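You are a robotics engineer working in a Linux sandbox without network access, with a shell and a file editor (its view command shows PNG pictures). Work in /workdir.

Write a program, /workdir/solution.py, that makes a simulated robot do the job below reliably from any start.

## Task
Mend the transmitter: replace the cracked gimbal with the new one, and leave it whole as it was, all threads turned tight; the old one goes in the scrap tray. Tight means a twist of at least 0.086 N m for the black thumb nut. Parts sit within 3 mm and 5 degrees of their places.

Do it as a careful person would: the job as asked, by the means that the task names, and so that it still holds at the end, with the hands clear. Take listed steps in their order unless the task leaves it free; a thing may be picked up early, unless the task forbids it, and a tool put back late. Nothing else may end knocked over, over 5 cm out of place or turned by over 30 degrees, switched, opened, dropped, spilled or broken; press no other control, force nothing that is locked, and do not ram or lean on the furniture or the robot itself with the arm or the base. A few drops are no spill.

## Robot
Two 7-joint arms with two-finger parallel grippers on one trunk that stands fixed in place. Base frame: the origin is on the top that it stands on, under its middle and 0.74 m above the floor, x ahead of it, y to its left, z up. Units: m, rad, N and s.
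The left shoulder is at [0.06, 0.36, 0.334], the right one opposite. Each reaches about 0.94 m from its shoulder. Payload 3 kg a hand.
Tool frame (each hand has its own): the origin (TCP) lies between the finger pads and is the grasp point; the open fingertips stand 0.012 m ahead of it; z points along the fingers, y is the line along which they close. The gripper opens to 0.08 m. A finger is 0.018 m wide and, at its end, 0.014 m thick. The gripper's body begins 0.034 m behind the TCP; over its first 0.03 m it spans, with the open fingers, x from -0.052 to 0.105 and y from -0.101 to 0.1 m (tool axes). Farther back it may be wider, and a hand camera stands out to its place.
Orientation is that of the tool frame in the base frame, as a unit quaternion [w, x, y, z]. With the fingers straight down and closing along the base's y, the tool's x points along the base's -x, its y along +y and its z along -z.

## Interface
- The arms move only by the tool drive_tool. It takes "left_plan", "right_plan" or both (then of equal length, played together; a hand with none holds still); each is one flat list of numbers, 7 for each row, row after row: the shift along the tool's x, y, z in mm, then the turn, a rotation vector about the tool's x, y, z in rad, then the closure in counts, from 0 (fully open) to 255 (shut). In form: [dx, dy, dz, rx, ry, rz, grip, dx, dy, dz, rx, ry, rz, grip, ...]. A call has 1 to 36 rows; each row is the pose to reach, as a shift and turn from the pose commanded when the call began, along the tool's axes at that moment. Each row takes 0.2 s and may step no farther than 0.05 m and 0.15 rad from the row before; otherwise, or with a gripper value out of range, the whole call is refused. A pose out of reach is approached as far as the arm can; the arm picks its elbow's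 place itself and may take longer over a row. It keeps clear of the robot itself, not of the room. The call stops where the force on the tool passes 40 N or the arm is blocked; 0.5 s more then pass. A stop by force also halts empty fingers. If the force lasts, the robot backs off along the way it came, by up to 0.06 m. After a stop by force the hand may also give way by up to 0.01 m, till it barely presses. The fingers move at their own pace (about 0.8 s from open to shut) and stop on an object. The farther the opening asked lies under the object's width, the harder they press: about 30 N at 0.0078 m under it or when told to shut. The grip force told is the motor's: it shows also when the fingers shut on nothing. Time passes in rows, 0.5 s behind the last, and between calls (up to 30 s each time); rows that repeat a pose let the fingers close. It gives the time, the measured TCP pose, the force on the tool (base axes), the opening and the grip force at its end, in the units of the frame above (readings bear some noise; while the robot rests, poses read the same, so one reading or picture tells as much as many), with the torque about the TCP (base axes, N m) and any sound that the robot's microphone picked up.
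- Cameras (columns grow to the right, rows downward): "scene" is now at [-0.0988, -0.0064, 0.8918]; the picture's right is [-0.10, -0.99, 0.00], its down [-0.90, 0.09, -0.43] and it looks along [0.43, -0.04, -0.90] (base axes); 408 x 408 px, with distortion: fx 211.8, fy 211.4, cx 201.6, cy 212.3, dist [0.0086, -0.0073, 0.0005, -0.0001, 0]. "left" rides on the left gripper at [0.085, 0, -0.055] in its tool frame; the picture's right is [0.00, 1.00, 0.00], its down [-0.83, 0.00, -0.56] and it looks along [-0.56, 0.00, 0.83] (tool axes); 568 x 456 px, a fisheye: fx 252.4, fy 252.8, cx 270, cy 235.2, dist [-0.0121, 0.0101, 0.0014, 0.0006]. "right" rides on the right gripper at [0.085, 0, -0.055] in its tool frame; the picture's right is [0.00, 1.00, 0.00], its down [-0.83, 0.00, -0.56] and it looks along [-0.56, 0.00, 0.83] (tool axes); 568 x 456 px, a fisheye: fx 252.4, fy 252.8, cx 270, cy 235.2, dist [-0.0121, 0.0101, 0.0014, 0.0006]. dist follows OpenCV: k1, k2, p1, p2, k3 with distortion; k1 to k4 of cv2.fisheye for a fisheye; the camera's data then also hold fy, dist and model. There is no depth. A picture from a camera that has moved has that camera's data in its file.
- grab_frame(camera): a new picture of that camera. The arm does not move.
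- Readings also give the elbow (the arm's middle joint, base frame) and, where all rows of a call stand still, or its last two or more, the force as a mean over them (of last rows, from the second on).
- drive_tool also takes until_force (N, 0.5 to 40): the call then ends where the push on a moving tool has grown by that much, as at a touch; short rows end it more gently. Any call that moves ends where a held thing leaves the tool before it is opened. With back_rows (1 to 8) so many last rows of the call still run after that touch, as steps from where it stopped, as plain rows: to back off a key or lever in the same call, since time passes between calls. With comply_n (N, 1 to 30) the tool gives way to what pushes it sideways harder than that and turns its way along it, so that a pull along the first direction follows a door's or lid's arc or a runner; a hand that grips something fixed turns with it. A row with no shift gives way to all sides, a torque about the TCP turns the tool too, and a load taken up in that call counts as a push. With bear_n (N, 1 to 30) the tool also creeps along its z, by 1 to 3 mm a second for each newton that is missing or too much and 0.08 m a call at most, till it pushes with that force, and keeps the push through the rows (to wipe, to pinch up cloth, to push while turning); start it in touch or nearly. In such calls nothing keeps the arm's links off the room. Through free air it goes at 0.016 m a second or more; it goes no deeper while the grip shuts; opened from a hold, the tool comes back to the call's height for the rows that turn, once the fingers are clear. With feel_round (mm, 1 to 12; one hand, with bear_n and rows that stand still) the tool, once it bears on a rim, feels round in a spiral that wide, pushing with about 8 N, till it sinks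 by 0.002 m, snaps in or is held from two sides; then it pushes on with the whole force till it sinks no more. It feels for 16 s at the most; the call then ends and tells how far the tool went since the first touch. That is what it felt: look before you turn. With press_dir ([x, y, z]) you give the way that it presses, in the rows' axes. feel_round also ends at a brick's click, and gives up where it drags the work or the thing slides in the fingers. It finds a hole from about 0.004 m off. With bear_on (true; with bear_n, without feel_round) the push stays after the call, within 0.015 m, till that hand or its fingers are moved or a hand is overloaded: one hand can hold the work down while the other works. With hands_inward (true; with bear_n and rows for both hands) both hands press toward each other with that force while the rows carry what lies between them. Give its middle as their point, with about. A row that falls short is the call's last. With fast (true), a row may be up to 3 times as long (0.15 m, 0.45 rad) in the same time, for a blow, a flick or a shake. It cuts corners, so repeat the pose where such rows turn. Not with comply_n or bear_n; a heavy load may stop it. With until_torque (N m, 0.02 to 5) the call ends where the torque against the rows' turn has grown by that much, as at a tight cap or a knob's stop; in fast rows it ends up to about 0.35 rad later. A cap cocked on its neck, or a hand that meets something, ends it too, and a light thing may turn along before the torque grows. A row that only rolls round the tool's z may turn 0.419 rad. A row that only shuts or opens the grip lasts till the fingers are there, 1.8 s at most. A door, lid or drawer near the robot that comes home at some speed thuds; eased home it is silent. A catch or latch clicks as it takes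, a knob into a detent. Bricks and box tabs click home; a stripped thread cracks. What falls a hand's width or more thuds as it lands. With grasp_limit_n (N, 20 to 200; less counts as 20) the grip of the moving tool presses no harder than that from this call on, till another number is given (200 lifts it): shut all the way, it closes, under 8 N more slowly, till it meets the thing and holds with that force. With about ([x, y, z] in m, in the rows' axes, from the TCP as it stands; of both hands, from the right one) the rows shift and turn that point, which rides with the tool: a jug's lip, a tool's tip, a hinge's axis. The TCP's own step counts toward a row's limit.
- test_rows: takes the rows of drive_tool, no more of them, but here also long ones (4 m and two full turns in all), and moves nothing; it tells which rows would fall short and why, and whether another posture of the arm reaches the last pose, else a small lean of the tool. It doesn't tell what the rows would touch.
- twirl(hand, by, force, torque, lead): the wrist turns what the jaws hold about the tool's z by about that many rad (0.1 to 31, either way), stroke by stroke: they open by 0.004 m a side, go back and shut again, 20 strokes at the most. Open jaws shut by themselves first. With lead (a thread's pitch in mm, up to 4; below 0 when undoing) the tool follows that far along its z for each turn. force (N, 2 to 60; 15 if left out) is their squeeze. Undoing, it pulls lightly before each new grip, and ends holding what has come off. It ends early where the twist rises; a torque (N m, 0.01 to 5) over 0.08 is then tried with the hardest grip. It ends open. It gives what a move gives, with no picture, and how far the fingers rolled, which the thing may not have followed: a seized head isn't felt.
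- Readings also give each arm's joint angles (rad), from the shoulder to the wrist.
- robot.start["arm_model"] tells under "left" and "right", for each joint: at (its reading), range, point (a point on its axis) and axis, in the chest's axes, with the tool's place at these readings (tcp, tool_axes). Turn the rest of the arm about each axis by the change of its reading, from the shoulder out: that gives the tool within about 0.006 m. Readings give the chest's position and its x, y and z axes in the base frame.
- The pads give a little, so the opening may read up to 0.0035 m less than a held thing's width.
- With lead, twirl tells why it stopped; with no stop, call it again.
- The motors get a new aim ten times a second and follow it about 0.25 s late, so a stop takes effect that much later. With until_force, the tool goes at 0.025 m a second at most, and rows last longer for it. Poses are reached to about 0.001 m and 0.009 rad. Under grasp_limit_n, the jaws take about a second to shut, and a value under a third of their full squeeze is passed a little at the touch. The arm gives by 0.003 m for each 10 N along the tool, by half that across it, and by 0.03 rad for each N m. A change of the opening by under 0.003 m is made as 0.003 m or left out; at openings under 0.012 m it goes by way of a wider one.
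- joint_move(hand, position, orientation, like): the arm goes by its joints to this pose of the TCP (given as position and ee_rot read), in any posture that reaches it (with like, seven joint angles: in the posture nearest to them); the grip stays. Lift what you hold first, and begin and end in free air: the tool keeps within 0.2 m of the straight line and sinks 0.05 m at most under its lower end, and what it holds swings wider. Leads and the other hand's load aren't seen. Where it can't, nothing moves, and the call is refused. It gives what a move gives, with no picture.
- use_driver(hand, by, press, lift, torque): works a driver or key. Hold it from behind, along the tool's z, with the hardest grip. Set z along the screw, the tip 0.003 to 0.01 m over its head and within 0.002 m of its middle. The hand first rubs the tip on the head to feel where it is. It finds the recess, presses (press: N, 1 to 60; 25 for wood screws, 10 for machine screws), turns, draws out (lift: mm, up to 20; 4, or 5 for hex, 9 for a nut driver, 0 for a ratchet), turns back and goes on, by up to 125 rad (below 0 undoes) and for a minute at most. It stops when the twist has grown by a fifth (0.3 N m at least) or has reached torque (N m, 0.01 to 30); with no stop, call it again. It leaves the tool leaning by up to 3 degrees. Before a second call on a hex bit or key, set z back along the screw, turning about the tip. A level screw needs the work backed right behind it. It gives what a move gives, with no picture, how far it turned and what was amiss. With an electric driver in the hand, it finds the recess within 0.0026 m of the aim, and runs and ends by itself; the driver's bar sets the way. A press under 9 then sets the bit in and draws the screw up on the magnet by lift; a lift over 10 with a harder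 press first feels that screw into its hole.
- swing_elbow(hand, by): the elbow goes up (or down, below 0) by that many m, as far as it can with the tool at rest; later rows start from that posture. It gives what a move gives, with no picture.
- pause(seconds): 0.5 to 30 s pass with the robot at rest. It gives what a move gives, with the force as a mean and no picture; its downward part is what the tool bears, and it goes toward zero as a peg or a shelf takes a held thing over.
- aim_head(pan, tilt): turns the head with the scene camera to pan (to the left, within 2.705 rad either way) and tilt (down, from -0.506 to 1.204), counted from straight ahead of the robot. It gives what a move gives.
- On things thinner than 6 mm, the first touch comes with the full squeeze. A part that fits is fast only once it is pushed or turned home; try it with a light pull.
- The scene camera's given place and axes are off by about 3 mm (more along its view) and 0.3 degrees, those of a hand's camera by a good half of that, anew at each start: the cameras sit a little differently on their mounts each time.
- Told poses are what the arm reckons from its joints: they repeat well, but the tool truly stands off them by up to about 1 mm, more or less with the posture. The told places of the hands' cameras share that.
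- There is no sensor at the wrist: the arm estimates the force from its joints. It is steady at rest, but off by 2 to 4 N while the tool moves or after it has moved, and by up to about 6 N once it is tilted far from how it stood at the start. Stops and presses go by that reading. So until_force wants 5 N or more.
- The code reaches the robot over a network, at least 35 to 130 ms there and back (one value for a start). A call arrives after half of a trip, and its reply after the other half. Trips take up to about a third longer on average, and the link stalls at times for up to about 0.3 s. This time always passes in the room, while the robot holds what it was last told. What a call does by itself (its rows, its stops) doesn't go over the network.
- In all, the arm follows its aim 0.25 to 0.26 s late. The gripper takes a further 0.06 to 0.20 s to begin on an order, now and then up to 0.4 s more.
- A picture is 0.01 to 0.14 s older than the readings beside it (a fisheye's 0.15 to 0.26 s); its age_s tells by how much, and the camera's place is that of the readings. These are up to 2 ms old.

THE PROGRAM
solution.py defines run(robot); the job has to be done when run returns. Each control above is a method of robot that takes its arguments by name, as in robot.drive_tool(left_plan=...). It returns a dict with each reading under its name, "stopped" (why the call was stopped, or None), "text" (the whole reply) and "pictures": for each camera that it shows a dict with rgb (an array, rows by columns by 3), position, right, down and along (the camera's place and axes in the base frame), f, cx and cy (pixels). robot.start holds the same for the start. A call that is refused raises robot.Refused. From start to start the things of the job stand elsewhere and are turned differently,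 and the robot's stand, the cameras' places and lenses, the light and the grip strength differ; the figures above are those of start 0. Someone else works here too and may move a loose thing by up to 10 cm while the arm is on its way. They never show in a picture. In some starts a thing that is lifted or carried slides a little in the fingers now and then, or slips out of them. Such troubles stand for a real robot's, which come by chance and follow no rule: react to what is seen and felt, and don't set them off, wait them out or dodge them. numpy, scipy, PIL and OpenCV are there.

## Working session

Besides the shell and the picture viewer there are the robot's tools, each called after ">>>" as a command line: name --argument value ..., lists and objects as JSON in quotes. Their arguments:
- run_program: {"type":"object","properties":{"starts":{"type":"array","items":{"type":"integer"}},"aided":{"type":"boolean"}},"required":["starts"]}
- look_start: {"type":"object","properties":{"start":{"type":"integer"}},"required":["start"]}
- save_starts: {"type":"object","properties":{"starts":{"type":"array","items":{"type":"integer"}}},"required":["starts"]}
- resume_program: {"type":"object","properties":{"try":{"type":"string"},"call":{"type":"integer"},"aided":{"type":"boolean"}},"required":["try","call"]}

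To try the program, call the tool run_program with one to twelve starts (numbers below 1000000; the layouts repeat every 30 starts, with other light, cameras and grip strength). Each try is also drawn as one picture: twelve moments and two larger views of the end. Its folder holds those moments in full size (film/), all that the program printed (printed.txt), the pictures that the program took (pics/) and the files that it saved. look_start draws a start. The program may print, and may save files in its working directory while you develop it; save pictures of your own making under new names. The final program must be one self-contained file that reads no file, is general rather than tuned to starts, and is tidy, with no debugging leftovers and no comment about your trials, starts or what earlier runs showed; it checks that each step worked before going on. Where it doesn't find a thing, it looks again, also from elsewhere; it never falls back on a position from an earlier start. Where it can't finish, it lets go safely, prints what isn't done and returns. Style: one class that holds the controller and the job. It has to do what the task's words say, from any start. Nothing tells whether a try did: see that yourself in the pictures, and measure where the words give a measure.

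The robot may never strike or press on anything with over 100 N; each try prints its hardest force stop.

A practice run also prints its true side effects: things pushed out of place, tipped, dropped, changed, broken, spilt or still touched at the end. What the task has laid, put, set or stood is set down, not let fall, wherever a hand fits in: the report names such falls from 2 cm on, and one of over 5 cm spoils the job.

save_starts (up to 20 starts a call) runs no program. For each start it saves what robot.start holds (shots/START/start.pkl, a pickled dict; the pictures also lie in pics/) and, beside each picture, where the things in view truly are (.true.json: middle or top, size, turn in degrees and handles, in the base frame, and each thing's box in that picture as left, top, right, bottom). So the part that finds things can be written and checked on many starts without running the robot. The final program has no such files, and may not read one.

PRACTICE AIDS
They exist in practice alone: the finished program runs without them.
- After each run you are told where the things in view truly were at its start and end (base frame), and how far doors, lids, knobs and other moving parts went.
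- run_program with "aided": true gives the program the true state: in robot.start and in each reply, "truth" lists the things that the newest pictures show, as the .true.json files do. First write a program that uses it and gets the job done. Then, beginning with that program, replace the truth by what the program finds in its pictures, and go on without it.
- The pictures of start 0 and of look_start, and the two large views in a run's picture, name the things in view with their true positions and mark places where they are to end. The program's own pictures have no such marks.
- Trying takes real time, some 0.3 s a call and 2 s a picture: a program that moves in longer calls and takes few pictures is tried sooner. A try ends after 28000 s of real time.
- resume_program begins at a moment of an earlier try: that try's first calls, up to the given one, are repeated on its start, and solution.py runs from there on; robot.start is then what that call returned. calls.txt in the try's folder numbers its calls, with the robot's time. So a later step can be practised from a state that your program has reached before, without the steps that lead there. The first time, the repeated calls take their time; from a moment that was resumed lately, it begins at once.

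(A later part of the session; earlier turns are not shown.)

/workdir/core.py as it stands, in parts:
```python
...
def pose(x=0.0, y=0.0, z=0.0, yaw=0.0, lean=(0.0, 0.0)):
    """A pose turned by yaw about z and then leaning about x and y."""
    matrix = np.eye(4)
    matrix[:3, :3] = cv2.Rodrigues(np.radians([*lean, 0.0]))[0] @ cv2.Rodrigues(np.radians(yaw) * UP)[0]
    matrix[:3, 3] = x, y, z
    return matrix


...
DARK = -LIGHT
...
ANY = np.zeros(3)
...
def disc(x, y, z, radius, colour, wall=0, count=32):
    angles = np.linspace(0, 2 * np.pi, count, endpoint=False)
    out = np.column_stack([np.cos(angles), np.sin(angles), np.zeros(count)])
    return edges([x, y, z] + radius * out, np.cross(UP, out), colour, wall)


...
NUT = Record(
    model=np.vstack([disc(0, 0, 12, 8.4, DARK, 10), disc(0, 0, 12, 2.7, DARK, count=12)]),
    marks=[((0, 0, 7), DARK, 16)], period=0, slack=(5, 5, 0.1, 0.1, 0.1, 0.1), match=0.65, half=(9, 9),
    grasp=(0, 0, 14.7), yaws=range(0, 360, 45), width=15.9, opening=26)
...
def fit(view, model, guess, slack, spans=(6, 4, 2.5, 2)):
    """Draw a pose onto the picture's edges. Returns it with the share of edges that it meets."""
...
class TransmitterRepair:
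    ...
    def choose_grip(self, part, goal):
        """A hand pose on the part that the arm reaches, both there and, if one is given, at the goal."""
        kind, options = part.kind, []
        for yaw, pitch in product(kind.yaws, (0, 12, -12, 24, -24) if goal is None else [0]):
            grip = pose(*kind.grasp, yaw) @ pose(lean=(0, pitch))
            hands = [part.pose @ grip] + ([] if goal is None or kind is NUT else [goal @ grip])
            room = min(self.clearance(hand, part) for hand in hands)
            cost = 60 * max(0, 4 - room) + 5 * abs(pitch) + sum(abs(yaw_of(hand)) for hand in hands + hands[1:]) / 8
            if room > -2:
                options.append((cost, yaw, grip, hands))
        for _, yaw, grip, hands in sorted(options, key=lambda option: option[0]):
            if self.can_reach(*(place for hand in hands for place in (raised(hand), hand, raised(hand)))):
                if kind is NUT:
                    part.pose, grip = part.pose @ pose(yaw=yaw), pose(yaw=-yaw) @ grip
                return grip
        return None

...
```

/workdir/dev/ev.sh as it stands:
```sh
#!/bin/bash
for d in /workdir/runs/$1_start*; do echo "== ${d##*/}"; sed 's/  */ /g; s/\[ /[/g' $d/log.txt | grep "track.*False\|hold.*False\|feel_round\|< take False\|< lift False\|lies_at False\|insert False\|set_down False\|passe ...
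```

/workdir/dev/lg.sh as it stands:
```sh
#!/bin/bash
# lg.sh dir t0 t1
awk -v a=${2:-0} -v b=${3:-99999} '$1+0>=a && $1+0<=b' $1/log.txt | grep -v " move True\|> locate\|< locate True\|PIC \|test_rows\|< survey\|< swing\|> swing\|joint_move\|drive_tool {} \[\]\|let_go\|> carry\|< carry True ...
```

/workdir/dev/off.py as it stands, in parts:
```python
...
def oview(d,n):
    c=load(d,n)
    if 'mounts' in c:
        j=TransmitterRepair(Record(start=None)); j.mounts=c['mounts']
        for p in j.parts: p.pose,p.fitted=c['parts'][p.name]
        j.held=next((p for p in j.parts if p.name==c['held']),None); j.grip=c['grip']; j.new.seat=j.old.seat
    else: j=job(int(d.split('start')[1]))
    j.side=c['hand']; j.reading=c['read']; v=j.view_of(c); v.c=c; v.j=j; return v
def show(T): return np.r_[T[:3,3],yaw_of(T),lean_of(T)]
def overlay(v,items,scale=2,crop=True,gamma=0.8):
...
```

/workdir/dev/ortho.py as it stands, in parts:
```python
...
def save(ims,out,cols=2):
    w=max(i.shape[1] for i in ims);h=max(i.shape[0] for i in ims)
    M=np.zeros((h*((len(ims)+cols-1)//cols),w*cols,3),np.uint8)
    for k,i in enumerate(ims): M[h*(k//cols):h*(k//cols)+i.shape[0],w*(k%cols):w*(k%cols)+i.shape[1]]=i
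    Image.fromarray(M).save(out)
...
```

```bash
cd /workdir && sed -i 's/if room > -2:/if room > -3:/' core.py && cat core.py dev/hook.py > solution.py && cp core.py dev/core_017.py && python3 -c "import solution"
```

```text
(no output)
```

>>> run_program --starts '[13,36,4,11,12,14,15,16,17,18]' --aided true

```text
start 13: the program ran to its end; ended at 758 s after 445 calls; force stops 0; side effects: none; picture: runs/017_start13/film.png
truly, at the start (base frame, m): new gimbal middle [0.155, -0.038, 0.042], turned -102.0 degrees; right gimbal middle [0.228, 0.084, 0.048], turned -90.0 degrees; white face shell middle [0.22, 0.13, 0.05], turned -90.0 degrees; cracked gimbal middle [0.228, 0.176, 0.048], turned -90.0 degrees; scrap tray top [0.286, -0.11, 0.014], turned 90.0 degrees; transmitter leaflet middle [0.527, 0.068, 0.133], turned -83.0 degrees; orange fuse middle [0.347, 0.545, 0.02], turned -90.0 degrees; battery pack leaflet middle [0.503, 0.72, 0.133], turned -90.0 degrees; blue pack lid middle [0.277, 0.535, 0.017], turned -90.0 degrees; gold thumb nut middle [0.342, 0.658, 0.006], turned -90.0 degrees; gold thumb nut middle [0.292, 0.658, 0.006], turned -90.0 degrees; scrap tray middle [0.286, -0.11, 0.024], turned -90.0 degrees; grey cell spacer middle [0.19, 0.535, 0.01], turned -90.0 degrees
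truly, at the end (base frame, m): new gimbal middle [0.228, 0.177, 0.048], turned -90.0 degrees; right gimbal middle [0.227, 0.085, 0.048], turned -90.0 degrees; white face shell middle [0.219, 0.132, 0.05], turned -90.0 degrees; cracked gimbal middle [0.286, -0.111, 0.046], turned -90.0 degrees; scrap tray top [0.286, -0.11, 0.014], turned 90.0 degrees; battery pack leaflet middle [0.503, 0.72, 0.133], turned -90.0 degrees; orange fuse middle [0.347, 0.545, 0.02], turned -90.0 degrees; blue pack lid middle [0.277, 0.535, 0.017], turned -90.0 degrees; gold thumb nut middle [0.342, 0.658, 0.006], turned -90.0 degrees; gold thumb nut middle [0.292, 0.658, 0.006], turned -90.0 degrees; copper bus plate middle [0.31, 0.727, 0.006], turned -90.0 degrees; grey cell spacer middle [0.19, 0.535, 0.01], turned -90.0 degrees; orange t-shirt middle [0.133, -0.622, 0.04], its own corners (two of the hem, then the upper outer ends) [[0.143, -0.504, 0.002], [0.152, -0.633, 0.002], [0.03, -0.521, 0.002], [0.204, -0.549, 0.001]], the middle of its top edge [0.11, -0.756, 0.005], 13% lying open
The transmitter is mended and the cracked gimbal is in the scrap tray.
t 757.9 pics 72 calls 445

start 36: the program ran to its end; ended at 829 s after 473 calls; force stops 0; side effects: none; picture: runs/017_start36/film.png
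truly, at the start (base frame, m): new gimbal middle [0.182, 0.179, 0.042], turned 128.0 degrees; right gimbal middle [0.228, -0.016, 0.048], turned -90.0 degrees; gimbal clamp middle [0.228, 0.03, 0.053], turned -90.0 degrees; white face shell middle [0.22, 0.03, 0.05], turned -90.0 degrees; black thumb nut middle [0.176, 0.096, 0.058], turned -90.0 degrees; black thumb nut middle [0.176, -0.036, 0.058], turned -90.0 degrees; cracked gimbal middle [0.228, 0.076, 0.048], turned -90.0 degrees; scrap tray top [0.286, -0.21, 0.014], turned 90.0 degrees; transmitter leaflet middle [0.533, 0.085, 0.133], turned -94.0 degrees; orange fuse middle [0.347, 0.445, 0.02], turned -90.0 degrees; blue pack lid middle [0.277, 0.435, 0.017], turned -90.0 degrees; battery pack leaflet middle [0.503, 0.62, 0.133], turned -90.0 degrees; scrap tray middle [0.286, -0.21, 0.024], turned -90.0 degrees; gold thumb nut middle [0.342, 0.558, 0.006], turned -90.0 degrees; green repair board middle [0.265, 0.03, 0.01], turned -90.0 degrees; grey cell spacer middle [0.19, 0.435, 0.01], turned -90.0 degrees
truly, at the end (base frame, m): new gimbal middle [0.226, 0.075, 0.048], turned -90.0 degrees; right gimbal middle [0.227, -0.017, 0.048], turned -90.0 degrees; gimbal clamp middle [0.226, 0.029, 0.053], turned -90.0 degrees; white face shell middle [0.218, 0.03, 0.05], turned -90.0 degrees; black thumb nut middle [0.175, 0.095, 0.058], turned 79.0 degrees; black thumb nut middle [0.175, -0.037, 0.058], turned 82.0 degrees; cracked gimbal middle [0.286, -0.209, 0.046], turned -90.0 degrees; scrap tray top [0.286, -0.21, 0.014], turned 90.0 degrees; battery pack leaflet middle [0.503, 0.62, 0.133], turned -90.0 degrees; orange fuse middle [0.347, 0.445, 0.02], turned -90.0 degrees; gold thumb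 nut middle [0.342, 0.558, 0.006], turned -90.0 degrees; gold thumb nut middle [0.292, 0.558, 0.006], turned -90.0 degrees; copper bus plate middle [0.31, 0.627, 0.006], turned -90.0 degrees; blue pack lid middle [0.277, 0.435, 0.017], turned -90.0 degrees; copper bus plate middle [0.31, 0.703, 0.006], turned -90.0 degrees; cell holder middle [0.21, 0.62, 0.055], turned -90.0 degrees
The transmitter is mended and the cracked gimbal is in the scrap tray.
t 828.8 pics 83 calls 473

start 4: the program ran to its end; ended at 662 s after 403 calls; force stops 0; side effects: none; picture: runs/017_start4/film.png
truly, at the start (base frame, m): new gimbal middle [0.197, -0.135, 0.042], turned 142.0 degrees; right gimbal middle [0.278, -0.016, 0.048], turned -90.0 degrees; gimbal clamp middle [0.278, 0.03, 0.053], turned -90.0 degrees; white face shell middle [0.27, 0.03, 0.05], turned -90.0 degrees; black thumb nut middle [0.226, 0.096, 0.058], turned -90.0 degrees; black thumb nut middle [0.226, -0.036, 0.058], turned -90.0 degrees; cracked gimbal middle [0.278, 0.076, 0.048], turned -90.0 degrees; scrap tray top [0.336, -0.21, 0.014], turned 90.0 degrees; transmitter leaflet middle [0.579, 0.041, 0.133], turned -84.0 degrees; scrap tray middle [0.336, -0.21, 0.024], turned -90.0 degrees
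truly, at the end (base frame, m): new gimbal middle [0.278, 0.075, 0.048], turned -91.0 degrees; right gimbal middle [0.277, -0.017, 0.048], turned -91.0 degrees; gimbal clamp middle [0.277, 0.028, 0.053], turned -91.0 degrees; white face shell middle [0.269, 0.03, 0.05], turned -91.0 degrees; black thumb nut middle [0.326, -0.087, 0.016], turned 101.0 degrees; black thumb nut middle [0.225, -0.036, 0.058], turned 84.0 degrees; cracked gimbal middle [0.337, -0.21, 0.046], turned -90.0 degrees; scrap tray top [0.336, -0.21, 0.014], turned 90.0 degrees; battery pack leaflet middle [0.553, 0.62, 0.133], turned -90.0 degrees; orange fuse middle [0.397, 0.445, 0.02], turned -90.0 degrees; gold thumb nut middle [0.392, 0.558, 0.006], turned -90.0 degrees; gold thumb nut middle [0.342, 0.558, 0.006], turned -90.0 degrees; copper bus plate middle [0.36, 0.627, 0.006], turned -90.0 degrees; blue pack lid middle [0.327, 0.435, 0.017], turned -90.0 degrees; cell holder middle [0.26, 0.62, 0.055], turned -90.0 degrees; copper bus plate middle [0.36, 0.703, 0.006], turned -90.0 degrees
Stopped, because six tries did not do it. Not done: tighten the left thumb nut.
t 662.4 pics 80 calls 403

start 11: the program ran to its end; ended at 721 s after 394 calls; force stops 0; side effects: none; picture: runs/017_start11/film.png
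truly, at the start (base frame, m): new gimbal middle [0.208, -0.108, 0.042], turned -4.0 degrees; right gimbal middle [0.278, 0.034, 0.048], turned -90.0 degrees; gimbal clamp middle [0.278, 0.08, 0.053], turned -90.0 degrees; white face shell middle [0.27, 0.08, 0.05], turned -90.0 degrees; black thumb nut middle [0.226, 0.146, 0.058], turned -90.0 degrees; black thumb nut middle [0.226, 0.014, 0.058], turned -90.0 degrees; cracked gimbal middle [0.278, 0.126, 0.048], turned -90.0 degrees; scrap tray top [0.336, -0.16, 0.014], turned 90.0 degrees; transmitter leaflet middle [0.581, 0.1, 0.133], turned -98.0 degrees; orange fuse middle [0.397, 0.495, 0.02], turned -90.0 degrees; blue pack lid middle [0.327, 0.485, 0.017], turned -90.0 degrees; green repair board middle [0.315, 0.08, 0.01], turned -90.0 degrees; scrap tray middle [0.336, -0.16, 0.024], turned -90.0 degrees; transmitter lower shell middle [0.284, 0.08, 0.036], turned -90.0 degrees
truly, at the end (base frame, m): new gimbal middle [0.277, 0.126, 0.048], turned -90.0 degrees; right gimbal middle [0.277, 0.034, 0.048], turned -90.0 degrees; gimbal clamp middle [0.277, 0.08, 0.053], turned -90.0 degrees; white face shell middle [0.269, 0.081, 0.05], turned -90.0 degrees; black thumb nut middle [0.225, 0.146, 0.058], turned 84.0 degrees; black thumb nut middle [0.226, 0.014, 0.058], turned 84.0 degrees; cracked gimbal middle [0.337, -0.161, 0.046], turned -90.0 degrees; scrap tray top [0.336, -0.16, 0.014], turned 90.0 degrees; battery pack leaflet middle [0.554, 0.67, 0.133], turned -90.0 degrees; orange fuse middle [0.397, 0.495, 0.02], turned -90.0 degrees; gold thumb nut middle [0.392, 0.608, 0.006], turned -90.0 degrees; blue pack lid middle [0.327, 0.485, 0.017], turned -90.0 degrees; gold thumb nut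 middle [0.342, 0.608, 0.006], turned -90.0 degrees; copper bus plate middle [0.36, 0.677, 0.006], turned -90.0 degrees; cell holder middle [0.26, 0.67, 0.055], turned -90.0 degrees; grey cell spacer middle [0.24, 0.485, 0.01], turned -90.0 degrees
The transmitter is mended and the cracked gimbal is in the scrap tray.
t 720.6 pics 73 calls 394

start 12: the program ran to its end; ended at 710 s after 391 calls; force stops 0; side effects: none; picture: runs/017_start12/film.png
truly, at the start (base frame, m): new gimbal middle [0.237, -0.121, 0.042], turned -134.0 degrees; right gimbal middle [0.278, 0.034, 0.048], turned -90.0 degrees; gimbal clamp middle [0.278, 0.08, 0.053], turned -90.0 degrees; white face shell middle [0.27, 0.08, 0.05], turned -90.0 degrees; black thumb nut middle [0.226, 0.146, 0.058], turned -90.0 degrees; black thumb nut middle [0.226, 0.014, 0.058], turned -90.0 degrees; cracked gimbal middle [0.278, 0.126, 0.048], turned -90.0 degrees; scrap tray top [0.336, -0.16, 0.014], turned 90.0 degrees; transmitter leaflet middle [0.594, -0.008, 0.133], turned -95.0 degrees; green repair board middle [0.315, 0.08, 0.01], turned -90.0 degrees; transmitter lower shell middle [0.284, 0.08, 0.036], turned -90.0 degrees; scrap tray middle [0.336, -0.16, 0.024], turned -90.0 degrees; orange fuse middle [0.397, 0.495, 0.02], turned -90.0 degrees; blue pack lid middle [0.327, 0.485, 0.017], turned -90.0 degrees
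truly, at the end (base frame, m): new gimbal middle [0.277, 0.124, 0.048], turned -90.0 degrees; right gimbal middle [0.277, 0.032, 0.048], turned -90.0 degrees; gimbal clamp middle [0.276, 0.078, 0.053], turned -89.0 degrees; white face shell middle [0.269, 0.078, 0.05], turned -90.0 degrees; black thumb nut middle [0.225, 0.145, 0.058], turned 83.0 degrees; black thumb nut middle [0.225, 0.013, 0.058], turned 82.0 degrees; cracked gimbal middle [0.336, -0.161, 0.046], turned -90.0 degrees; scrap tray top [0.336, -0.16, 0.014], turned 90.0 degrees; battery pack leaflet middle [0.554, 0.67, 0.133], turned -90.0 degrees; orange fuse middle [0.397, 0.495, 0.02], turned -90.0 degrees; gold thumb nut middle [0.392, 0.608, 0.006], turned -90.0 degrees; blue pack lid middle [0.327, 0.485, 0.017], turned -90.0 degrees; gold thumb nut middle [0.342, 0.608, 0.006], turned -90.0 degrees; copper bus plate middle [0.36, 0.677, 0.006], turned -90.0 degrees; cell holder middle [0.26, 0.67, 0.055], turned -90.0 degrees; grey cell spacer middle [0.24, 0.485, 0.01], turned -90.0 degrees
The transmitter is mended and the cracked gimbal is in the scrap tray.
t 710.2 pics 72 calls 391

start 14: the program ran to its end; ended at 723 s after 392 calls; force stops 0; side effects: none; picture: runs/017_start14/film.png
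truly, at the start (base frame, m): new gimbal middle [0.231, -0.116, 0.042], turned 101.0 degrees; right gimbal middle [0.278, 0.034, 0.048], turned -90.0 degrees; gimbal clamp middle [0.278, 0.08, 0.053], turned -90.0 degrees; white face shell middle [0.27, 0.08, 0.05], turned -90.0 degrees; black thumb nut middle [0.226, 0.146, 0.058], turned -90.0 degrees; black thumb nut middle [0.226, 0.014, 0.058], turned -90.0 degrees; cracked gimbal middle [0.278, 0.126, 0.048], turned -90.0 degrees; scrap tray top [0.336, -0.16, 0.014], turned 90.0 degrees; scrap tray middle [0.336, -0.16, 0.024], turned -90.0 degrees; transmitter leaflet middle [0.603, 0.055, 0.133], turned -92.0 degrees; orange fuse middle [0.397, 0.495, 0.02], turned -90.0 degrees; blue pack lid middle [0.327, 0.485, 0.017], turned -90.0 degrees; green repair board middle [0.315, 0.08, 0.01], turned -90.0 degrees; transmitter lower shell middle [0.284, 0.08, 0.036], turned -90.0 degrees; grey cell spacer middle [0.24, 0.485, 0.01], turned -90.0 degrees; battery pack leaflet middle [0.553, 0.67, 0.133], turned -90.0 degrees
truly, at the end (base frame, m): new gimbal middle [0.276, 0.125, 0.048], turned -90.0 degrees; right gimbal middle [0.277, 0.033, 0.048], turned -90.0 degrees; gimbal clamp middle [0.276, 0.078, 0.053], turned -90.0 degrees; white face shell middle [0.268, 0.079, 0.05], turned -90.0 degrees; black thumb nut middle [0.225, 0.145, 0.058], turned 83.0 degrees; black thumb nut middle [0.225, 0.013, 0.058], turned 84.0 degrees; cracked gimbal middle [0.335, -0.161, 0.046], turned -90.0 degrees; scrap tray top [0.336, -0.16, 0.014], turned 90.0 degrees; battery pack leaflet middle [0.553, 0.67, 0.133], turned -90.0 degrees; orange fuse middle [0.397, 0.495, 0.02], turned -90.0 degrees; gold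 thumb nut middle [0.392, 0.608, 0.006], turned -90.0 degrees; blue pack lid middle [0.327, 0.485, 0.017], turned -90.0 degrees; gold thumb nut middle [0.342, 0.608, 0.006], turned -90.0 degrees; copper bus plate middle [0.36, 0.677, 0.006], turned -90.0 degrees; cell holder middle [0.26, 0.67, 0.055], turned -90.0 degrees; grey cell spacer middle [0.24, 0.485, 0.01], turned -90.0 degrees
The transmitter is mended and the cracked gimbal is in the scrap tray.
t 722.8 pics 72 calls 392

start 15: the program ran to its end; ended at 276 s after 154 calls; force stops 0; side effects: none; picture: runs/017_start15/film.png
truly, at the start (base frame, m): new gimbal middle [0.228, -0.078, 0.042], turned -90.0 degrees; right gimbal middle [0.278, 0.034, 0.048], turned -90.0 degrees; gimbal clamp middle [0.278, 0.08, 0.053], turned -90.0 degrees; white face shell middle [0.27, 0.08, 0.05], turned -90.0 degrees; black thumb nut middle [0.226, 0.146, 0.058], turned -90.0 degrees; black thumb nut middle [0.226, 0.014, 0.058], turned -90.0 degrees; cracked gimbal middle [0.278, 0.126, 0.048], turned -90.0 degrees; scrap tray top [0.336, -0.16, 0.014], turned 90.0 degrees; transmitter leaflet middle [0.579, 0.013, 0.133], turned -86.0 degrees; green repair board middle [0.315, 0.08, 0.01], turned -90.0 degrees; orange fuse middle [0.397, 0.495, 0.02], turned -90.0 degrees; transmitter lower shell middle [0.284, 0.08, 0.036], turned -90.0 degrees; blue pack lid middle [0.327, 0.485, 0.017], turned -90.0 degrees
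truly, at the end (base frame, m): new gimbal middle [0.228, -0.078, 0.042], turned -90.0 degrees; right gimbal middle [0.277, 0.034, 0.048], turned -90.0 degrees; gimbal clamp middle [0.386, 0.164, 0.017], turned -89.0 degrees; white face shell middle [0.293, 0.276, 0.026], turned -90.0 degrees; black thumb nut middle [0.398, -0.009, 0.016], turned 113.0 degrees; black thumb nut middle [0.399, -0.064, 0.016], turned 114.0 degrees; cracked gimbal middle [0.277, 0.126, 0.048], turned -90.0 degrees; scrap tray top [0.336, -0.16, 0.014], turned 90.0 degrees; battery pack leaflet middle [0.554, 0.67, 0.133], turned -90.0 degrees; orange fuse middle [0.397, 0.495, 0.02], turned -90.0 degrees; gold thumb nut middle [0.392, 0.608, 0.006], turned -90.0 degrees; blue pack lid middle [0.327, 0.485, 0.017], turned -90.0 degrees; gold thumb nut middle [0.342, 0.608, 0.006], turned -90.0 degrees; copper bus plate middle [0.36, 0.677, 0.006], turned -90.0 degrees; cell holder middle [0.26, 0.67, 0.055], turned -90.0 degrees; grey cell spacer middle [0.24, 0.485, 0.01], turned -90.0 degrees
Stopped, because there is no room on the board for the gimbal clamp. Not done: take off the gimbal clamp; put the cracked gimbal in the scrap tray; fit the new gimbal; fit the gimbal clamp; fit the face shell; tighten the right thumb nut; tighten the left thumb nut.
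t 276.0 pics 27 calls 154

start 16: the program ran to its end; ended at 682 s after 380 calls; force stops 0; side effects: none; picture: runs/017_start16/film.png
truly, at the start (base frame, m): new gimbal middle [0.22, -0.06, 0.042], turned -42.0 degrees; right gimbal middle [0.278, 0.084, 0.048], turned -90.0 degrees; gimbal clamp middle [0.278, 0.13, 0.053], turned -90.0 degrees; white face shell middle [0.27, 0.13, 0.05], turned -90.0 degrees; black thumb nut middle [0.226, 0.196, 0.058], turned -90.0 degrees; black thumb nut middle [0.226, 0.064, 0.058], turned -90.0 degrees; cracked gimbal middle [0.278, 0.176, 0.048], turned -90.0 degrees; scrap tray top [0.336, -0.11, 0.014], turned 90.0 degrees; transmitter leaflet middle [0.591, 0.076, 0.133], turned -85.0 degrees; orange fuse middle [0.397, 0.545, 0.02], turned -90.0 degrees; blue pack lid middle [0.327, 0.535, 0.017], turned -90.0 degrees; scrap tray middle [0.336, -0.11, 0.024], turned -90.0 degrees; grey cell spacer middle [0.24, 0.535, 0.01], turned -90.0 degrees; battery pack leaflet middle [0.554, 0.72, 0.133], turned -90.0 degrees; gold thumb nut middle [0.392, 0.658, 0.006], turned -90.0 degrees; green repair board middle [0.315, 0.13, 0.01], turned -90.0 degrees
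truly, at the end (base frame, m): new gimbal middle [0.277, 0.177, 0.048], turned -90.0 degrees; right gimbal middle [0.277, 0.084, 0.048], turned -90.0 degrees; gimbal clamp middle [0.277, 0.131, 0.053], turned -90.0 degrees; white face shell middle [0.269, 0.131, 0.05], turned -90.0 degrees; black thumb nut middle [0.225, 0.196, 0.058], turned 84.0 degrees; black thumb nut middle [0.225, 0.064, 0.058], turned 85.0 degrees; cracked gimbal middle [0.336, -0.112, 0.046], turned -90.0 degrees; scrap tray top [0.336, -0.11, 0.014], turned 90.0 degrees; orange fuse middle [0.397, 0.545, 0.02], turned -90.0 degrees; battery pack leaflet middle [0.554, 0.72, 0.133], turned -90.0 degrees; blue pack lid middle [0.327, 0.535, 0.017], turned -90.0 degrees; gold thumb nut middle [0.392, 0.658, 0.006], turned -90.0 degrees; gold thumb nut middle [0.342, 0.658, 0.006], turned -90.0 degrees; grey cell spacer middle [0.24, 0.535, 0.01], turned -90.0 degrees; copper bus plate middle [0.36, 0.727, 0.006], turned -90.0 degrees; orange t-shirt middle [0.183, -0.622, 0.04], its own corners (two of the hem, then the upper outer ends) [[0.193, -0.505, 0.002], [0.202, -0.633, 0.002], [0.079, -0.521, 0.002], [0.254, -0.549, 0.001]], the middle of its top edge [0.159, -0.756, 0.005], 13% lying open
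The transmitter is mended and the cracked gimbal is in the scrap tray.
t 681.4 pics 71 calls 380

start 17: the program ran to its end; ended at 709 s after 389 calls; force stops 0; side effects: none; picture: runs/017_start17/film.png
truly, at the start (base frame, m): new gimbal middle [0.212, -0.09, 0.042], turned 21.0 degrees; right gimbal middle [0.278, 0.034, 0.048], turned -90.0 degrees; gimbal clamp middle [0.278, 0.08, 0.053], turned -90.0 degrees; white face shell middle [0.27, 0.08, 0.05], turned -90.0 degrees; black thumb nut middle [0.226, 0.146, 0.058], turned -90.0 degrees; black thumb nut middle [0.226, 0.014, 0.058], turned -90.0 degrees; cracked gimbal middle [0.278, 0.126, 0.048], turned -90.0 degrees; scrap tray top [0.336, -0.16, 0.014], turned 90.0 degrees; transmitter leaflet middle [0.587, 0.091, 0.133], turned -89.0 degrees; orange fuse middle [0.397, 0.495, 0.02], turned -90.0 degrees; scrap tray middle [0.336, -0.16, 0.024], turned -90.0 degrees; battery pack leaflet middle [0.554, 0.67, 0.133], turned -90.0 degrees; blue pack lid middle [0.327, 0.485, 0.017], turned -90.0 degrees; gold thumb nut middle [0.392, 0.608, 0.006], turned -90.0 degrees
truly, at the end (base frame, m): new gimbal middle [0.277, 0.126, 0.048], turned -90.0 degrees; right gimbal middle [0.277, 0.034, 0.048], turned -90.0 degrees; gimbal clamp middle [0.276, 0.08, 0.053], turned -90.0 degrees; white face shell middle [0.269, 0.081, 0.05], turned -90.0 degrees; black thumb nut middle [0.225, 0.146, 0.058], turned 83.0 degrees; black thumb nut middle [0.225, 0.014, 0.058], turned 83.0 degrees; cracked gimbal middle [0.336, -0.16, 0.046], turned -90.0 degrees; scrap tray top [0.336, -0.16, 0.014], turned 90.0 degrees; battery pack leaflet middle [0.554, 0.67, 0.133],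 turned -90.0 degrees; orange fuse middle [0.397, 0.495, 0.02], turned -90.0 degrees; gold thumb nut middle [0.392, 0.608, 0.006], turned -90.0 degrees; blue pack lid middle [0.327, 0.485, 0.017], turned -90.0 degrees; gold thumb nut middle [0.342, 0.608, 0.006], turned -90.0 degrees; copper bus plate middle [0.36, 0.677, 0.006], turned -90.0 degrees; cell holder middle [0.26, 0.67, 0.055], turned -90.0 degrees; grey cell spacer middle [0.24, 0.485, 0.01], turned -90.0 degrees
The transmitter is mended and the cracked gimbal is in the scrap tray.
t 709.0 pics 73 calls 389

start 18: the program ran to its end; ended at 786 s after 439 calls; force stops 0; side effects: none; picture: runs/017_start18/film.png
truly, at the start (base frame, m): new gimbal middle [0.201, -0.142, 0.042], turned 90.0 degrees; right gimbal middle [0.278, 0.034, 0.048], turned -90.0 degrees; gimbal clamp middle [0.278, 0.08, 0.053], turned -90.0 degrees; white face shell middle [0.27, 0.08, 0.05], turned -90.0 degrees; black thumb nut middle [0.226, 0.146, 0.058], turned -90.0 degrees; black thumb nut middle [0.226, 0.014, 0.058], turned -90.0 degrees; cracked gimbal middle [0.278, 0.126, 0.048], turned -90.0 degrees; scrap tray top [0.336, -0.16, 0.014], turned 90.0 degrees; transmitter leaflet middle [0.572, 0.154, 0.133], turned -91.0 degrees; orange fuse middle [0.397, 0.495, 0.02], turned -90.0 degrees; blue pack lid middle [0.327, 0.485, 0.017], turned -90.0 degrees; scrap tray middle [0.336, -0.16, 0.024], turned -90.0 degrees; green repair board middle [0.315, 0.08, 0.01], turned -90.0 degrees; transmitter lower shell middle [0.284, 0.08, 0.036], turned -90.0 degrees; grey cell spacer middle [0.24, 0.485, 0.01], turned -90.0 degrees; gold thumb nut middle [0.392, 0.608, 0.006], turned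 -90.0 degrees
truly, at the end (base frame, m): new gimbal middle [0.277, 0.126, 0.048], turned -90.0 degrees; right gimbal middle [0.277, 0.035, 0.048], turned -90.0 degrees; gimbal clamp middle [0.277, 0.08, 0.053], turned -91.0 degrees; white face shell middle [0.269, 0.081, 0.05], turned -90.0 degrees; black thumb nut middle [0.226, 0.147, 0.058], turned 148.0 degrees; black thumb nut middle [0.225, 0.015, 0.058], turned -50.0 degrees; cracked gimbal middle [0.336, -0.161, 0.046], turned -90.0 degrees; scrap tray top [0.336, -0.16, 0.014], turned 90.0 degrees; battery pack leaflet middle [0.554, 0.67, 0.133], turned -90.0 degrees; orange fuse middle [0.397, 0.495, 0.02], turned -90.0 degrees; gold thumb nut middle [0.392, 0.608, 0.006], turned -90.0 degrees; blue pack lid middle [0.327, 0.485, 0.017], turned -90.0 degrees; gold thumb nut middle [0.342, 0.608, 0.006], turned -90.0 degrees; copper bus plate middle [0.36, 0.677, 0.006], turned -90.0 degrees; cell holder middle [0.26, 0.67, 0.055], turned -90.0 degrees; grey cell spacer middle [0.24, 0.485, 0.01], turned -90.0 degrees
The transmitter is mended and the cracked gimbal is in the scrap tray.
t 785.5 pics 80 calls 439
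```

```bash
cd /workdir/dev; ./ev.sh 017 8 150; ./lg.sh ../runs/017_start15 235 280 190; ./lg.sh ../runs/017_start4 595 640 190
```

```text
== 017_start11
== 017_start12
== 017_start13
== 017_start14
== 017_start15
 258.4 drive_tool {} ['stopped in row 14 (right hand): the held thing left the tool; the commanded pose is now the measured one'] [401. 179.8 59.1] ga
 261.5 < set_down False
 262.6 hold gimbal clamp False q 0.00 [0. 0. -17.5 0. 0. 0. ] [401. 179.8 9.5 0. 0. 0. ] ERR [15. 15.8 -0.5] yaw -1.0 tilt 0
 263.7 hold gimbal clamp False q 0.00 [0. 0. -17.5 0. 0. 0. ] [401. 179.8 9.5 0. 0. 0. ] ERR [15. 15.8 -0.5] yaw -1.0 tilt 0
 266.5 < give_up_hold False
 269.4 track gimbal clamp False q 0.17 [401. 179.8 9.5 0. 0. 0. ] ERR [15. 15.8 -0.5] yaw -1.0 tilt 0
== 017_start16
== 017_start17
 452.6 track right thumb nut False q 0.02 [398.4 -64.9 10.2 0.1 0. 0. ] ERR [33.4 -38.9 0.2] yaw 160.1 tilt 0
 454.7 < take False
 457.8 track right thumb nut False q 0.00 [398.4 -64.9 10.2 0.1 0. 0. ] ERR [33.4 -38.9 0.2] yaw 160.1 tilt 0
== 017_start18
 100.5 drive_tool {} ['stopped in row 15 (right hand): the held thing left the tool; the commanded pose is now the measured one'] [399.3 -63.7 45.1] g
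 104.6 < set_down False
 105.7 hold right thumb nut False q 0.00 [0. 0. -14.7 0. 0. 0. ] [399.2 -63.6 10.7 -0.1 0. 0. ] ERR [-1.8 0.4 0.7] yaw 157.9 tilt 0
 107.0 hold right thumb nut False q 0.00 [0. 0. -14.7 0. 0. 0. ] [399.2 -63.6 10.7 -0.1 0. 0. ] ERR [-1.8 0.4 0.7] yaw 157.9 tilt 0
 110.4 < give_up_hold False
 642.9 track left thumb nut False q 0.04 [397.5 -12.4 10.6 0. -0. 0. ] ERR [42.5 42.6 0.6] yaw 135.0 tilt 0
 645.1 < take False
 648.1 track left thumb nut False q 0.00 [397.5 -12.4 10.6 0. -0. 0. ] ERR [42.5 42.6 0.6] yaw 135.0 tilt 0
== 017_start36
 392.0 track new gimbal False q 0.09 [232. -108. 7.2 -89.8 0.1 -0.4] ERR [48.8 11.9 -3.3] yaw 2.2 tilt 0
 393.3 < take False
 397.7 track new gimbal False q 0.04 [232. -108. 7.2 -89.8 0.1 -0.4] ERR [48.8 11.9 -3.3] yaw 2.2 tilt 0
== 017_start4
 589.0 track left thumb nut False q 0.02 [396.9 -59.6 10.6 -0.1 -0. 0. ] ERR [70.9 27.4 0.6] yaw 168.9 tilt 0
 591.1 < take False
 594.0 track left thumb nut False q 0.00 [396.9 -59.6 10.6 -0.1 -0. 0. ] ERR [70.9 27.4 0.6] yaw 168.9 tilt 0
 600.3 track left thumb nut False q 0.61 [324.9 -87.9 10.5 135. 0. 0. ] ERR [-1.1 -0.9 0.5] yaw -56.0 tilt 0
 601.6 < take False
 615.1 track left thumb nut False q 0.61 [324.5 -87.9 10.5 135. 0. 0. ] ERR [-1.5 -0.9 0.5] yaw -56.0 tilt 0
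 616.4 < take False
 627.6 track left thumb nut False q 0.61 [324.8 -87.6 10.5 135. 0. 0. ] ERR [-1.2 -0.6 0.5] yaw -56.0 tilt 0
 238.9 move False [284.2 275.7 38.3 -0. -0.4 -0.3] off [0.1 0.2 4. 0.2 0.1 0.1] F [-0.2, 0.9, 1.6] gap 29.4 q [0.8 0.9 0.5 1.6 -0.6 0.8 1.6] #121
 242.2 < set_down True
 243.3 track face shell True q 0.93 [292.4 276.1 10. 0.2 0.1 0.2] ERR [-0.5 0. -0.5] yaw 0.2 tilt 0
 243.3 < lies_at True
 243.3 < set_aside None
 243.3 > set_aside gimbal clamp
 243.3 > survey lower shell scrap tray new gimbal gimbal clamp
 246.4 track lower shell True q 0.61 [268.2 79. 9.5 0.4 0. 0. ] ERR [-0.8 -0.9 -1. ] yaw 0.4 tilt 0
 246.4 track scrap tray True q 0.80 [335.4 -160.2 9.1 0. -0. 0.1] ERR [-0.6 -0.2 -0.9] yaw 0.0 tilt 0
 246.4 track new gimbal True q 0.86 [227. -80.7 7.3 -0.1 -0.1 0.4] ERR [-0.8 -2.7 -3.2] yaw -0.1 tilt 0
 246.4 track gimbal clamp True q 0.91 [276. 80.2 47. 0.1 -0. -0.4] ERR [-1.1 -0.8 1. ] yaw 0.1 tilt 0
 246.4 < free_spot [401.2 179.3 9.5 0. 0. 0. ]
 246.4 > fetch gimbal clamp [401.2 179.3 9.5 0. 0. 0. ]
 246.4 > use_arm right
 246.4 < use_arm None
 246.4 < choose_grip [0. 0. 17.5 0. 0. 0. ]
 246.4 > take gimbal clamp [0. 0. 17.5 0. 0. 0. ]
 249.3 track gimbal clamp True q 0.84 [276.7 80.6 45.9 0.1 0. -0.6] ERR [-0.3 -0.4 -0.1] yaw 0.1 tilt 0
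 252.7 track gimbal clamp True q 0.79 [276.9 80.9 46.3 -0. -0.1 -0.3] ERR [-0.2 -0.1 0.3] yaw -0.0 tilt 0
 258.4 < take True
 258.4 < fetch True
 258.4 > set_down fn
 258.4 drive_tool {} ['stopped in row 14 (right hand): the held thing left the tool; the commanded pose is now the measured one'] [401. 179.8 59.1] gap 0.0 33.1 F [-0.1, -1.4, 1.2] q [0.5 0.
 261.5 move False [401.2 179.3 59. 0. 0. 0. ] off [-0.2 0.5 0.1 0. -0.2 0. ] F [-0.1, -1.4, 1.2] gap 0.0 q [0.5 0.8 0.5 1.8 -0.6 0.7 1.4] #142
 261.5 < carry False
 261.5 < lower False
 261.5 < set_down False
 261.5 > set_held_aside
 262.6 hold gimbal clamp False q 0.00 [0. 0. -17.5 0. 0. 0. ] [401. 179.8 9.5 0. 0. 0. ] ERR [15. 15.8 -0.5] yaw -1.0 tilt 0
 262.6 > give_up_hold
 263.7 hold gimbal clamp False q 0.00 [0. 0. -17.5 0. 0. 0. ] [401. 179.8 9.5 0. 0. 0. ] ERR [15. 15.8 -0.5] yaw -1.0 tilt 0
 266.5 < give_up_hold False
 266.5 < set_held_aside None
 266.5 > survey lower shell scrap tray new gimbal gimbal clamp
 269.4 track lower shell True q 0.72 [268.3 79.5 9.3 0.3 0. 0. ] ERR [-0.7 -0.4 -1.2] yaw 0.3 tilt 0
 269.4 track scrap tray True q 0.79 [335.3 -159.7 9.1 0. -0. 0.1] ERR [-0.7 0.3 -0.9] yaw 0.0 tilt 0
 269.4 track new gimbal True q 0.86 [227.1 -80.4 7.1 -0.1 -0. 0.3] ERR [-0.7 -2.4 -3.4] yaw -0.1 tilt 0
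 269.4 track gimbal clamp False q 0.17 [401. 179.8 9.5 0. 0. 0. ] ERR [15. 15.8 -0.5] yaw -1.0 tilt 0
 600.3 track left thumb nut False q 0.61 [324.9 -87.9 10.5 135. 0. 0. ] ERR [-1.1 -0.9 0.5] yaw -56.0 tilt 0
 601.6 < take False
 601.6 < fetch False
 601.6 > survey lower shell left thumb nut
 609.3 track face shell True q 0.95 [268.4 28.9 34.4 -0.6 -0.2 -0.2] ERR [-0.6 -1.1 -0.1] yaw 0.4 tilt 0
 609.3 track left thumb nut True q 1.00 [324.5 -87.9 10.5 135. 0. 0. ] ERR [-1.5 -0.9 0.5] yaw -56.0 tilt 0
 609.3 > fetch left thumb nut [225.2 95.3 52.4 -0.6 0. 0. ]
 609.3 > use_arm right
 609.3 < use_arm None
 609.3 < choose_grip [0. 0. 14.7 0. 0. 0. ]
 609.3 > take left thumb nut [0. 0. 14.7 0. 0. 0. ]
 615.1 track left thumb nut False q 0.61 [324.5 -87.9 10.5 135. 0. 0. ] ERR [-1.5 -0.9 0.5] yaw -56.0 tilt 0
 616.4 < take False
 616.4 < fetch False
 616.4 > survey lower shell left thumb nut
 621.8 track face shell True q 0.94 [268.7 29.2 34.7 -0.6 -0.1 -0. ] ERR [-0.3 -0.8 0.2] yaw 0.4 tilt 0
 621.8 track left thumb nut True q 1.00 [324.8 -87.6 10.5 135. 0. 0. ] ERR [-1.2 -0.6 0.5] yaw -56.0 tilt 0
 621.8 > fetch left thumb nut [225.4 95.7 52.7 -0.6 0. 0. ]
 621.8 > use_arm right
 621.8 < use_arm None
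 621.8 < choose_grip [0. 0. 14.7 0. 0. 0. ]
 621.8 > take left thumb nut [0. 0. 14.7 0. 0. 0. ]
 627.6 track left thumb nut False q 0.61 [324.8 -87.6 10.5 135. 0. 0. ] ERR [-1.2 -0.6 0.5] yaw -56.0 tilt 0
 628.9 < take False
 628.9 < fetch False
 628.9 > survey lower shell left thumb nut
 634.3 track face shell True q 0.95 [268.8 29.1 34.5 -0.7 -0.1 -0.2] ERR [-0.2 -0.8 -0. ] yaw 0.3 tilt 0
 634.3 track left thumb nut True q 1.00 [324.8 -87.6 10.5 135. 0. 0. ] ERR [-1.2 -0.6 0.5] yaw -56.0 tilt 0
 634.3 > fetch left thumb nut [225.7 95.6 52.5 -0.7 0. 0. ]
 634.3 > use_arm right
 634.3 < use_arm None
 634.3 < choose_grip [0. 0. 14.7 0. 0. 0. ]
 634.3 > take left thumb nut [0. 0. 14.7 0. 0. 0. ]
```

```bash
cd /workdir/dev && grep -n "PIC" ../runs/017_start4/log.txt | awk '$2>590 && $2<610'; cat > t21.py <<'EOF'
from off import *
import sys
ims=[]
for a in sys.argv[2:]:
    d,n=a.split(':'); v=oview(d,n); j=v.j; p=next(p for p in j.parts if p.name==sys.argv[1])
    T,q=fit(v,p.kind.model,p.pose,p.kind.slack); print(show(T),q)
    ims+= [overlay(v,[],1,False), overlay(v,[(p.kind.model,T)],6 if p.kind is NUT else 2)]
save(ims,'/workdir/dev/o.png')
EOF
python3 t21.py "left thumb nut" 017_start4:72
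```

```text
712: 594.0      PIC 71 #362
727: 600.3        PIC 72 #366
739: 609.3      PIC 73 #371
[326.2 -86.9  10.5 135.    0.    0. ] 0.6136363636363636
```

View /workdir/dev/o.png

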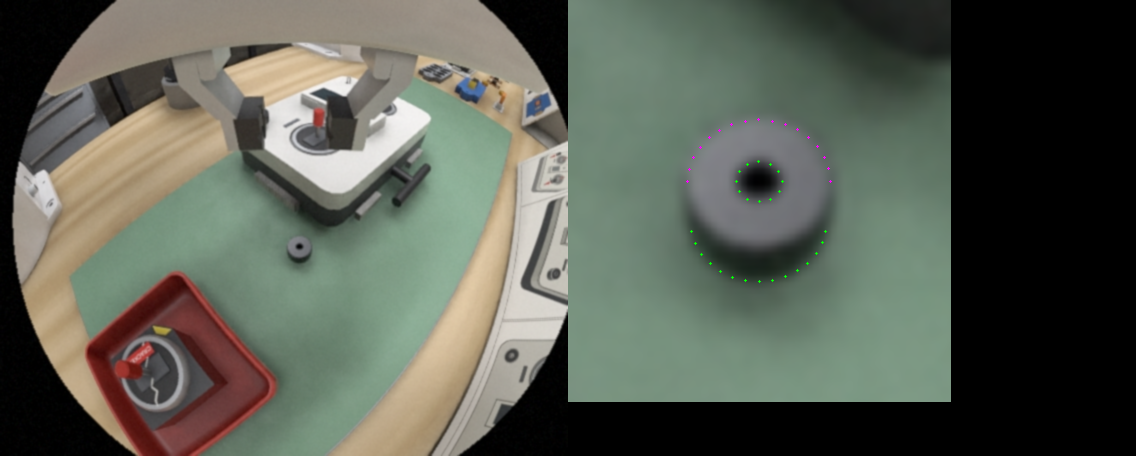

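```bash
cd /workdir/dev && cat ../runs/01[3-7]_*/log.txt | grep -E "^ *[0-9.]+ +(track|hold) .* True" | sed -E 's/^ *[0-9.]+ +//; s/(left|right) thumb/thumb/; s/ True q ([0-9.]+).*/:\1/' | sort -t: -k1,1 -k2,2n | awk -F: '{n[$1]++; if(n[$1]<=8) s[$1]=s[$1]" "$2} END{for(k in n) print k, n[k], s[k]}' | sort
cat > t22.py <<'EOF'
from off import *
import re,glob
cases=[]
for d in sorted(glob.glob('../runs/01[57]_*')):
    pic=0
    for l in open(d+'/log.txt'):
        m=re.search(r'PIC (\d+)',l)
        if m: pic=int(m.group(1))
        m=re.search(r'(track|hold) (\w+ thumb nut) \w+ q ([\d.]+) .*\[([^\[\]]*)\] ERR \[(.*)\]',l)
        if m and float(m.group(3))>0.4:
            a=np.array(m.group(4).split(),float); e=np.array(m.group(5).split(),float)
            if norm(e)<8: cases.append((d.split('/')[-1],pic,m.group(1),pose(*(a[:3]-e),a[3])))
print(len(cases))
V=[oview(d,n) for d,n,_,_ in cases]
rng=np.random.default_rng(0); N=rng.normal(size=(len(cases),2))*0.6
for name,c in (('dark',DARK),('g',np.array([0,-1.,0])),('k1.3',np.array([.33,-1.67,.33])),('k2',np.array([.67,-2.33,.67])),('any',ANY)):
    model=np.vstack([disc(0, 0, 12, 8.4, c, 10), disc(0, 0, 12, 2.7, DARK, count=12)]); R={}
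    for (d,n,k,T),v,nz in zip(cases,V,N):
        if k=='hold': P,q=fit(v,model,pose(z=nz[0])@T,(0.15,0.15,4,.5,.5,.1))
        else: P,q=fit(v,model,pose(*nz)@T,NUT.slack); k+='seat' if T[2,3]>30 else 'far' if v.eye[2,3]>250 else 'mid' if v.eye[2,3]>150 else 'near'
        R.setdefault(k,[]).append([q,*(P-T)[:3,3]])
    for k,r in sorted(R.items()):
        r=np.array(r); print(name,k,len(r),'q',np.round(np.sort(r[:,0])[:4],2).tolist(),'mean',np.round(r[:,1:].mean(0),2).tolist(),'sd',np.round(r[:,1:].std(0),2).tolist())
EOF
python3 t22.py
```

```text
hold cracked gimbal 50  0.44 0.46 0.47 0.48 0.48 0.48 0.49 0.50
hold face shell 127  0.75 0.76 0.81 0.81 0.82 0.83 0.83 0.84
hold gimbal clamp 126  0.57 0.57 0.58 0.60 0.60 0.61 0.61 0.63
hold new gimbal 90  0.38 0.42 0.42 0.43 0.44 0.44 0.45 0.45
hold thumb nut 281  0.44 0.50 0.53 0.60 0.64 0.64 0.67 0.70
track cracked gimbal 100  0.60 0.60 0.60 0.61 0.61 0.61 0.62 0.62
track face shell 703  0.78 0.79 0.81 0.81 0.81 0.82 0.82 0.82
track gimbal clamp 205  0.70 0.72 0.75 0.76 0.76 0.76 0.77 0.77
track lower shell 297  0.33 0.33 0.34 0.37 0.37 0.37 0.39 0.39
track new gimbal 327  0.61 0.61 0.65 0.66 0.66 0.67 0.67 0.68
track scrap tray 249  0.55 0.61 0.63 0.68 0.68 0.73 0.77 0.77
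track thumb nut 298  0.66 0.68 0.68 0.70 0.71 0.73 0.73 0.73
375
dark hold 172 q [0.33, 0.5, 0.51, 0.52] mean [0.01, -0.01, 0.49] sd [0.01, 0.05, 0.44]
dark trackfar 42 q [0.83, 0.83, 0.83, 0.83] mean [-0.66, -0.78, -0.0] sd [0.57, 0.67, 0.0]
dark trackmid 89 q [0.61, 0.61, 0.61, 0.61] mean [0.02, -0.32, 0.0] sd [0.4, 0.46, 0.0]
dark tracknear 37 q [0.8, 0.89, 0.91, 0.93] mean [0.29, -0.15, 0.0] sd [0.4, 0.39, 0.0]
dark trackseat 35 q [0.85, 0.86, 0.86, 0.88] mean [0.23, 0.22, 0.0] sd [0.3, 0.49, 0.0]
g hold 172 q [0.34, 0.5, 0.51, 0.51] mean [0.01, -0.01, 0.49] sd [0.01, 0.05, 0.44]
g trackfar 42 q [0.83, 0.83, 0.83, 0.83] mean [-0.66, -0.79, -0.0] sd [0.57, 0.67, 0.0]
g trackmid 89 q [0.61, 0.61, 0.61, 0.61] mean [0.02, -0.31, 0.0] sd [0.4, 0.45, 0.0]
g tracknear 37 q [0.84, 0.89, 0.95, 0.95] mean [0.29, -0.15, 0.0] sd [0.4, 0.38, 0.0]
g trackseat 35 q [0.85, 0.86, 0.86, 0.88] mean [0.23, 0.22, 0.0] sd [0.3, 0.49, 0.0]
k1.3 hold 172 q [0.38, 0.5, 0.51, 0.53] mean [0.01, -0.01, 0.49] sd [0.01, 0.05, 0.44]
k1.3 trackfar 42 q [0.83, 0.83, 0.83, 0.83] mean [-0.65, -0.79, -0.0] sd [0.57, 0.67, 0.0]
k1.3 trackmid 89 q [0.61, 0.61, 0.63, 0.64] mean [0.02, -0.31, 0.0] sd [0.4, 0.45, 0.0]
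k1.3 tracknear 37 q [0.88, 0.91, 0.95, 0.95] mean [0.29, -0.15, 0.0] sd [0.4, 0.38, 0.0]
k1.3 trackseat 35 q [0.85, 0.86, 0.86, 0.88] mean [0.23, 0.22, 0.0] sd [0.3, 0.49, 0.0]
k2 hold 172 q [0.41, 0.46, 0.51, 0.51] mean [0.01, -0.01, 0.49] sd [0.01, 0.05, 0.44]
k2 trackfar 42 q [0.83, 0.83, 0.83, 0.83] mean [-0.64, -0.8, -0.0] sd [0.56, 0.67, 0.0]
k2 trackmid 89 q [0.61, 0.62, 0.64, 0.66] mean [0.02, -0.31, 0.0] sd [0.4, 0.45, 0.0]
k2 tracknear 37 q [0.9, 0.93, 0.93, 0.95] mean [0.29, -0.15, 0.0] sd [0.4, 0.39, 0.0]
k2 trackseat 35 q [0.85, 0.86, 0.86, 0.88] mean [0.23, 0.22, 0.0] sd [0.3, 0.49, 0.0]
any hold 172 q [0.5, 0.51, 0.51, 0.53] mean [0.01, -0.01, 0.49] sd [0.01, 0.05, 0.44]
any trackfar 42 q [0.83, 0.83, 0.83, 0.85] mean [-0.66, -0.78, -0.0] sd [0.57, 0.67, 0.0]
any trackmid 89 q [0.83, 0.93, 0.95, 0.95] mean [0.02, -0.32, 0.0] sd [0.4, 0.46, 0.0]
any tracknear 37 q [0.82, 0.89, 0.94, 0.94] mean [0.29, -0.15, 0.0] sd [0.4, 0.39, 0.0]
any trackseat 35 q [0.85, 0.86, 0.86, 0.88] mean [0.23, 0.22, 0.0] sd [0.3, 0.49, 0.0]
```

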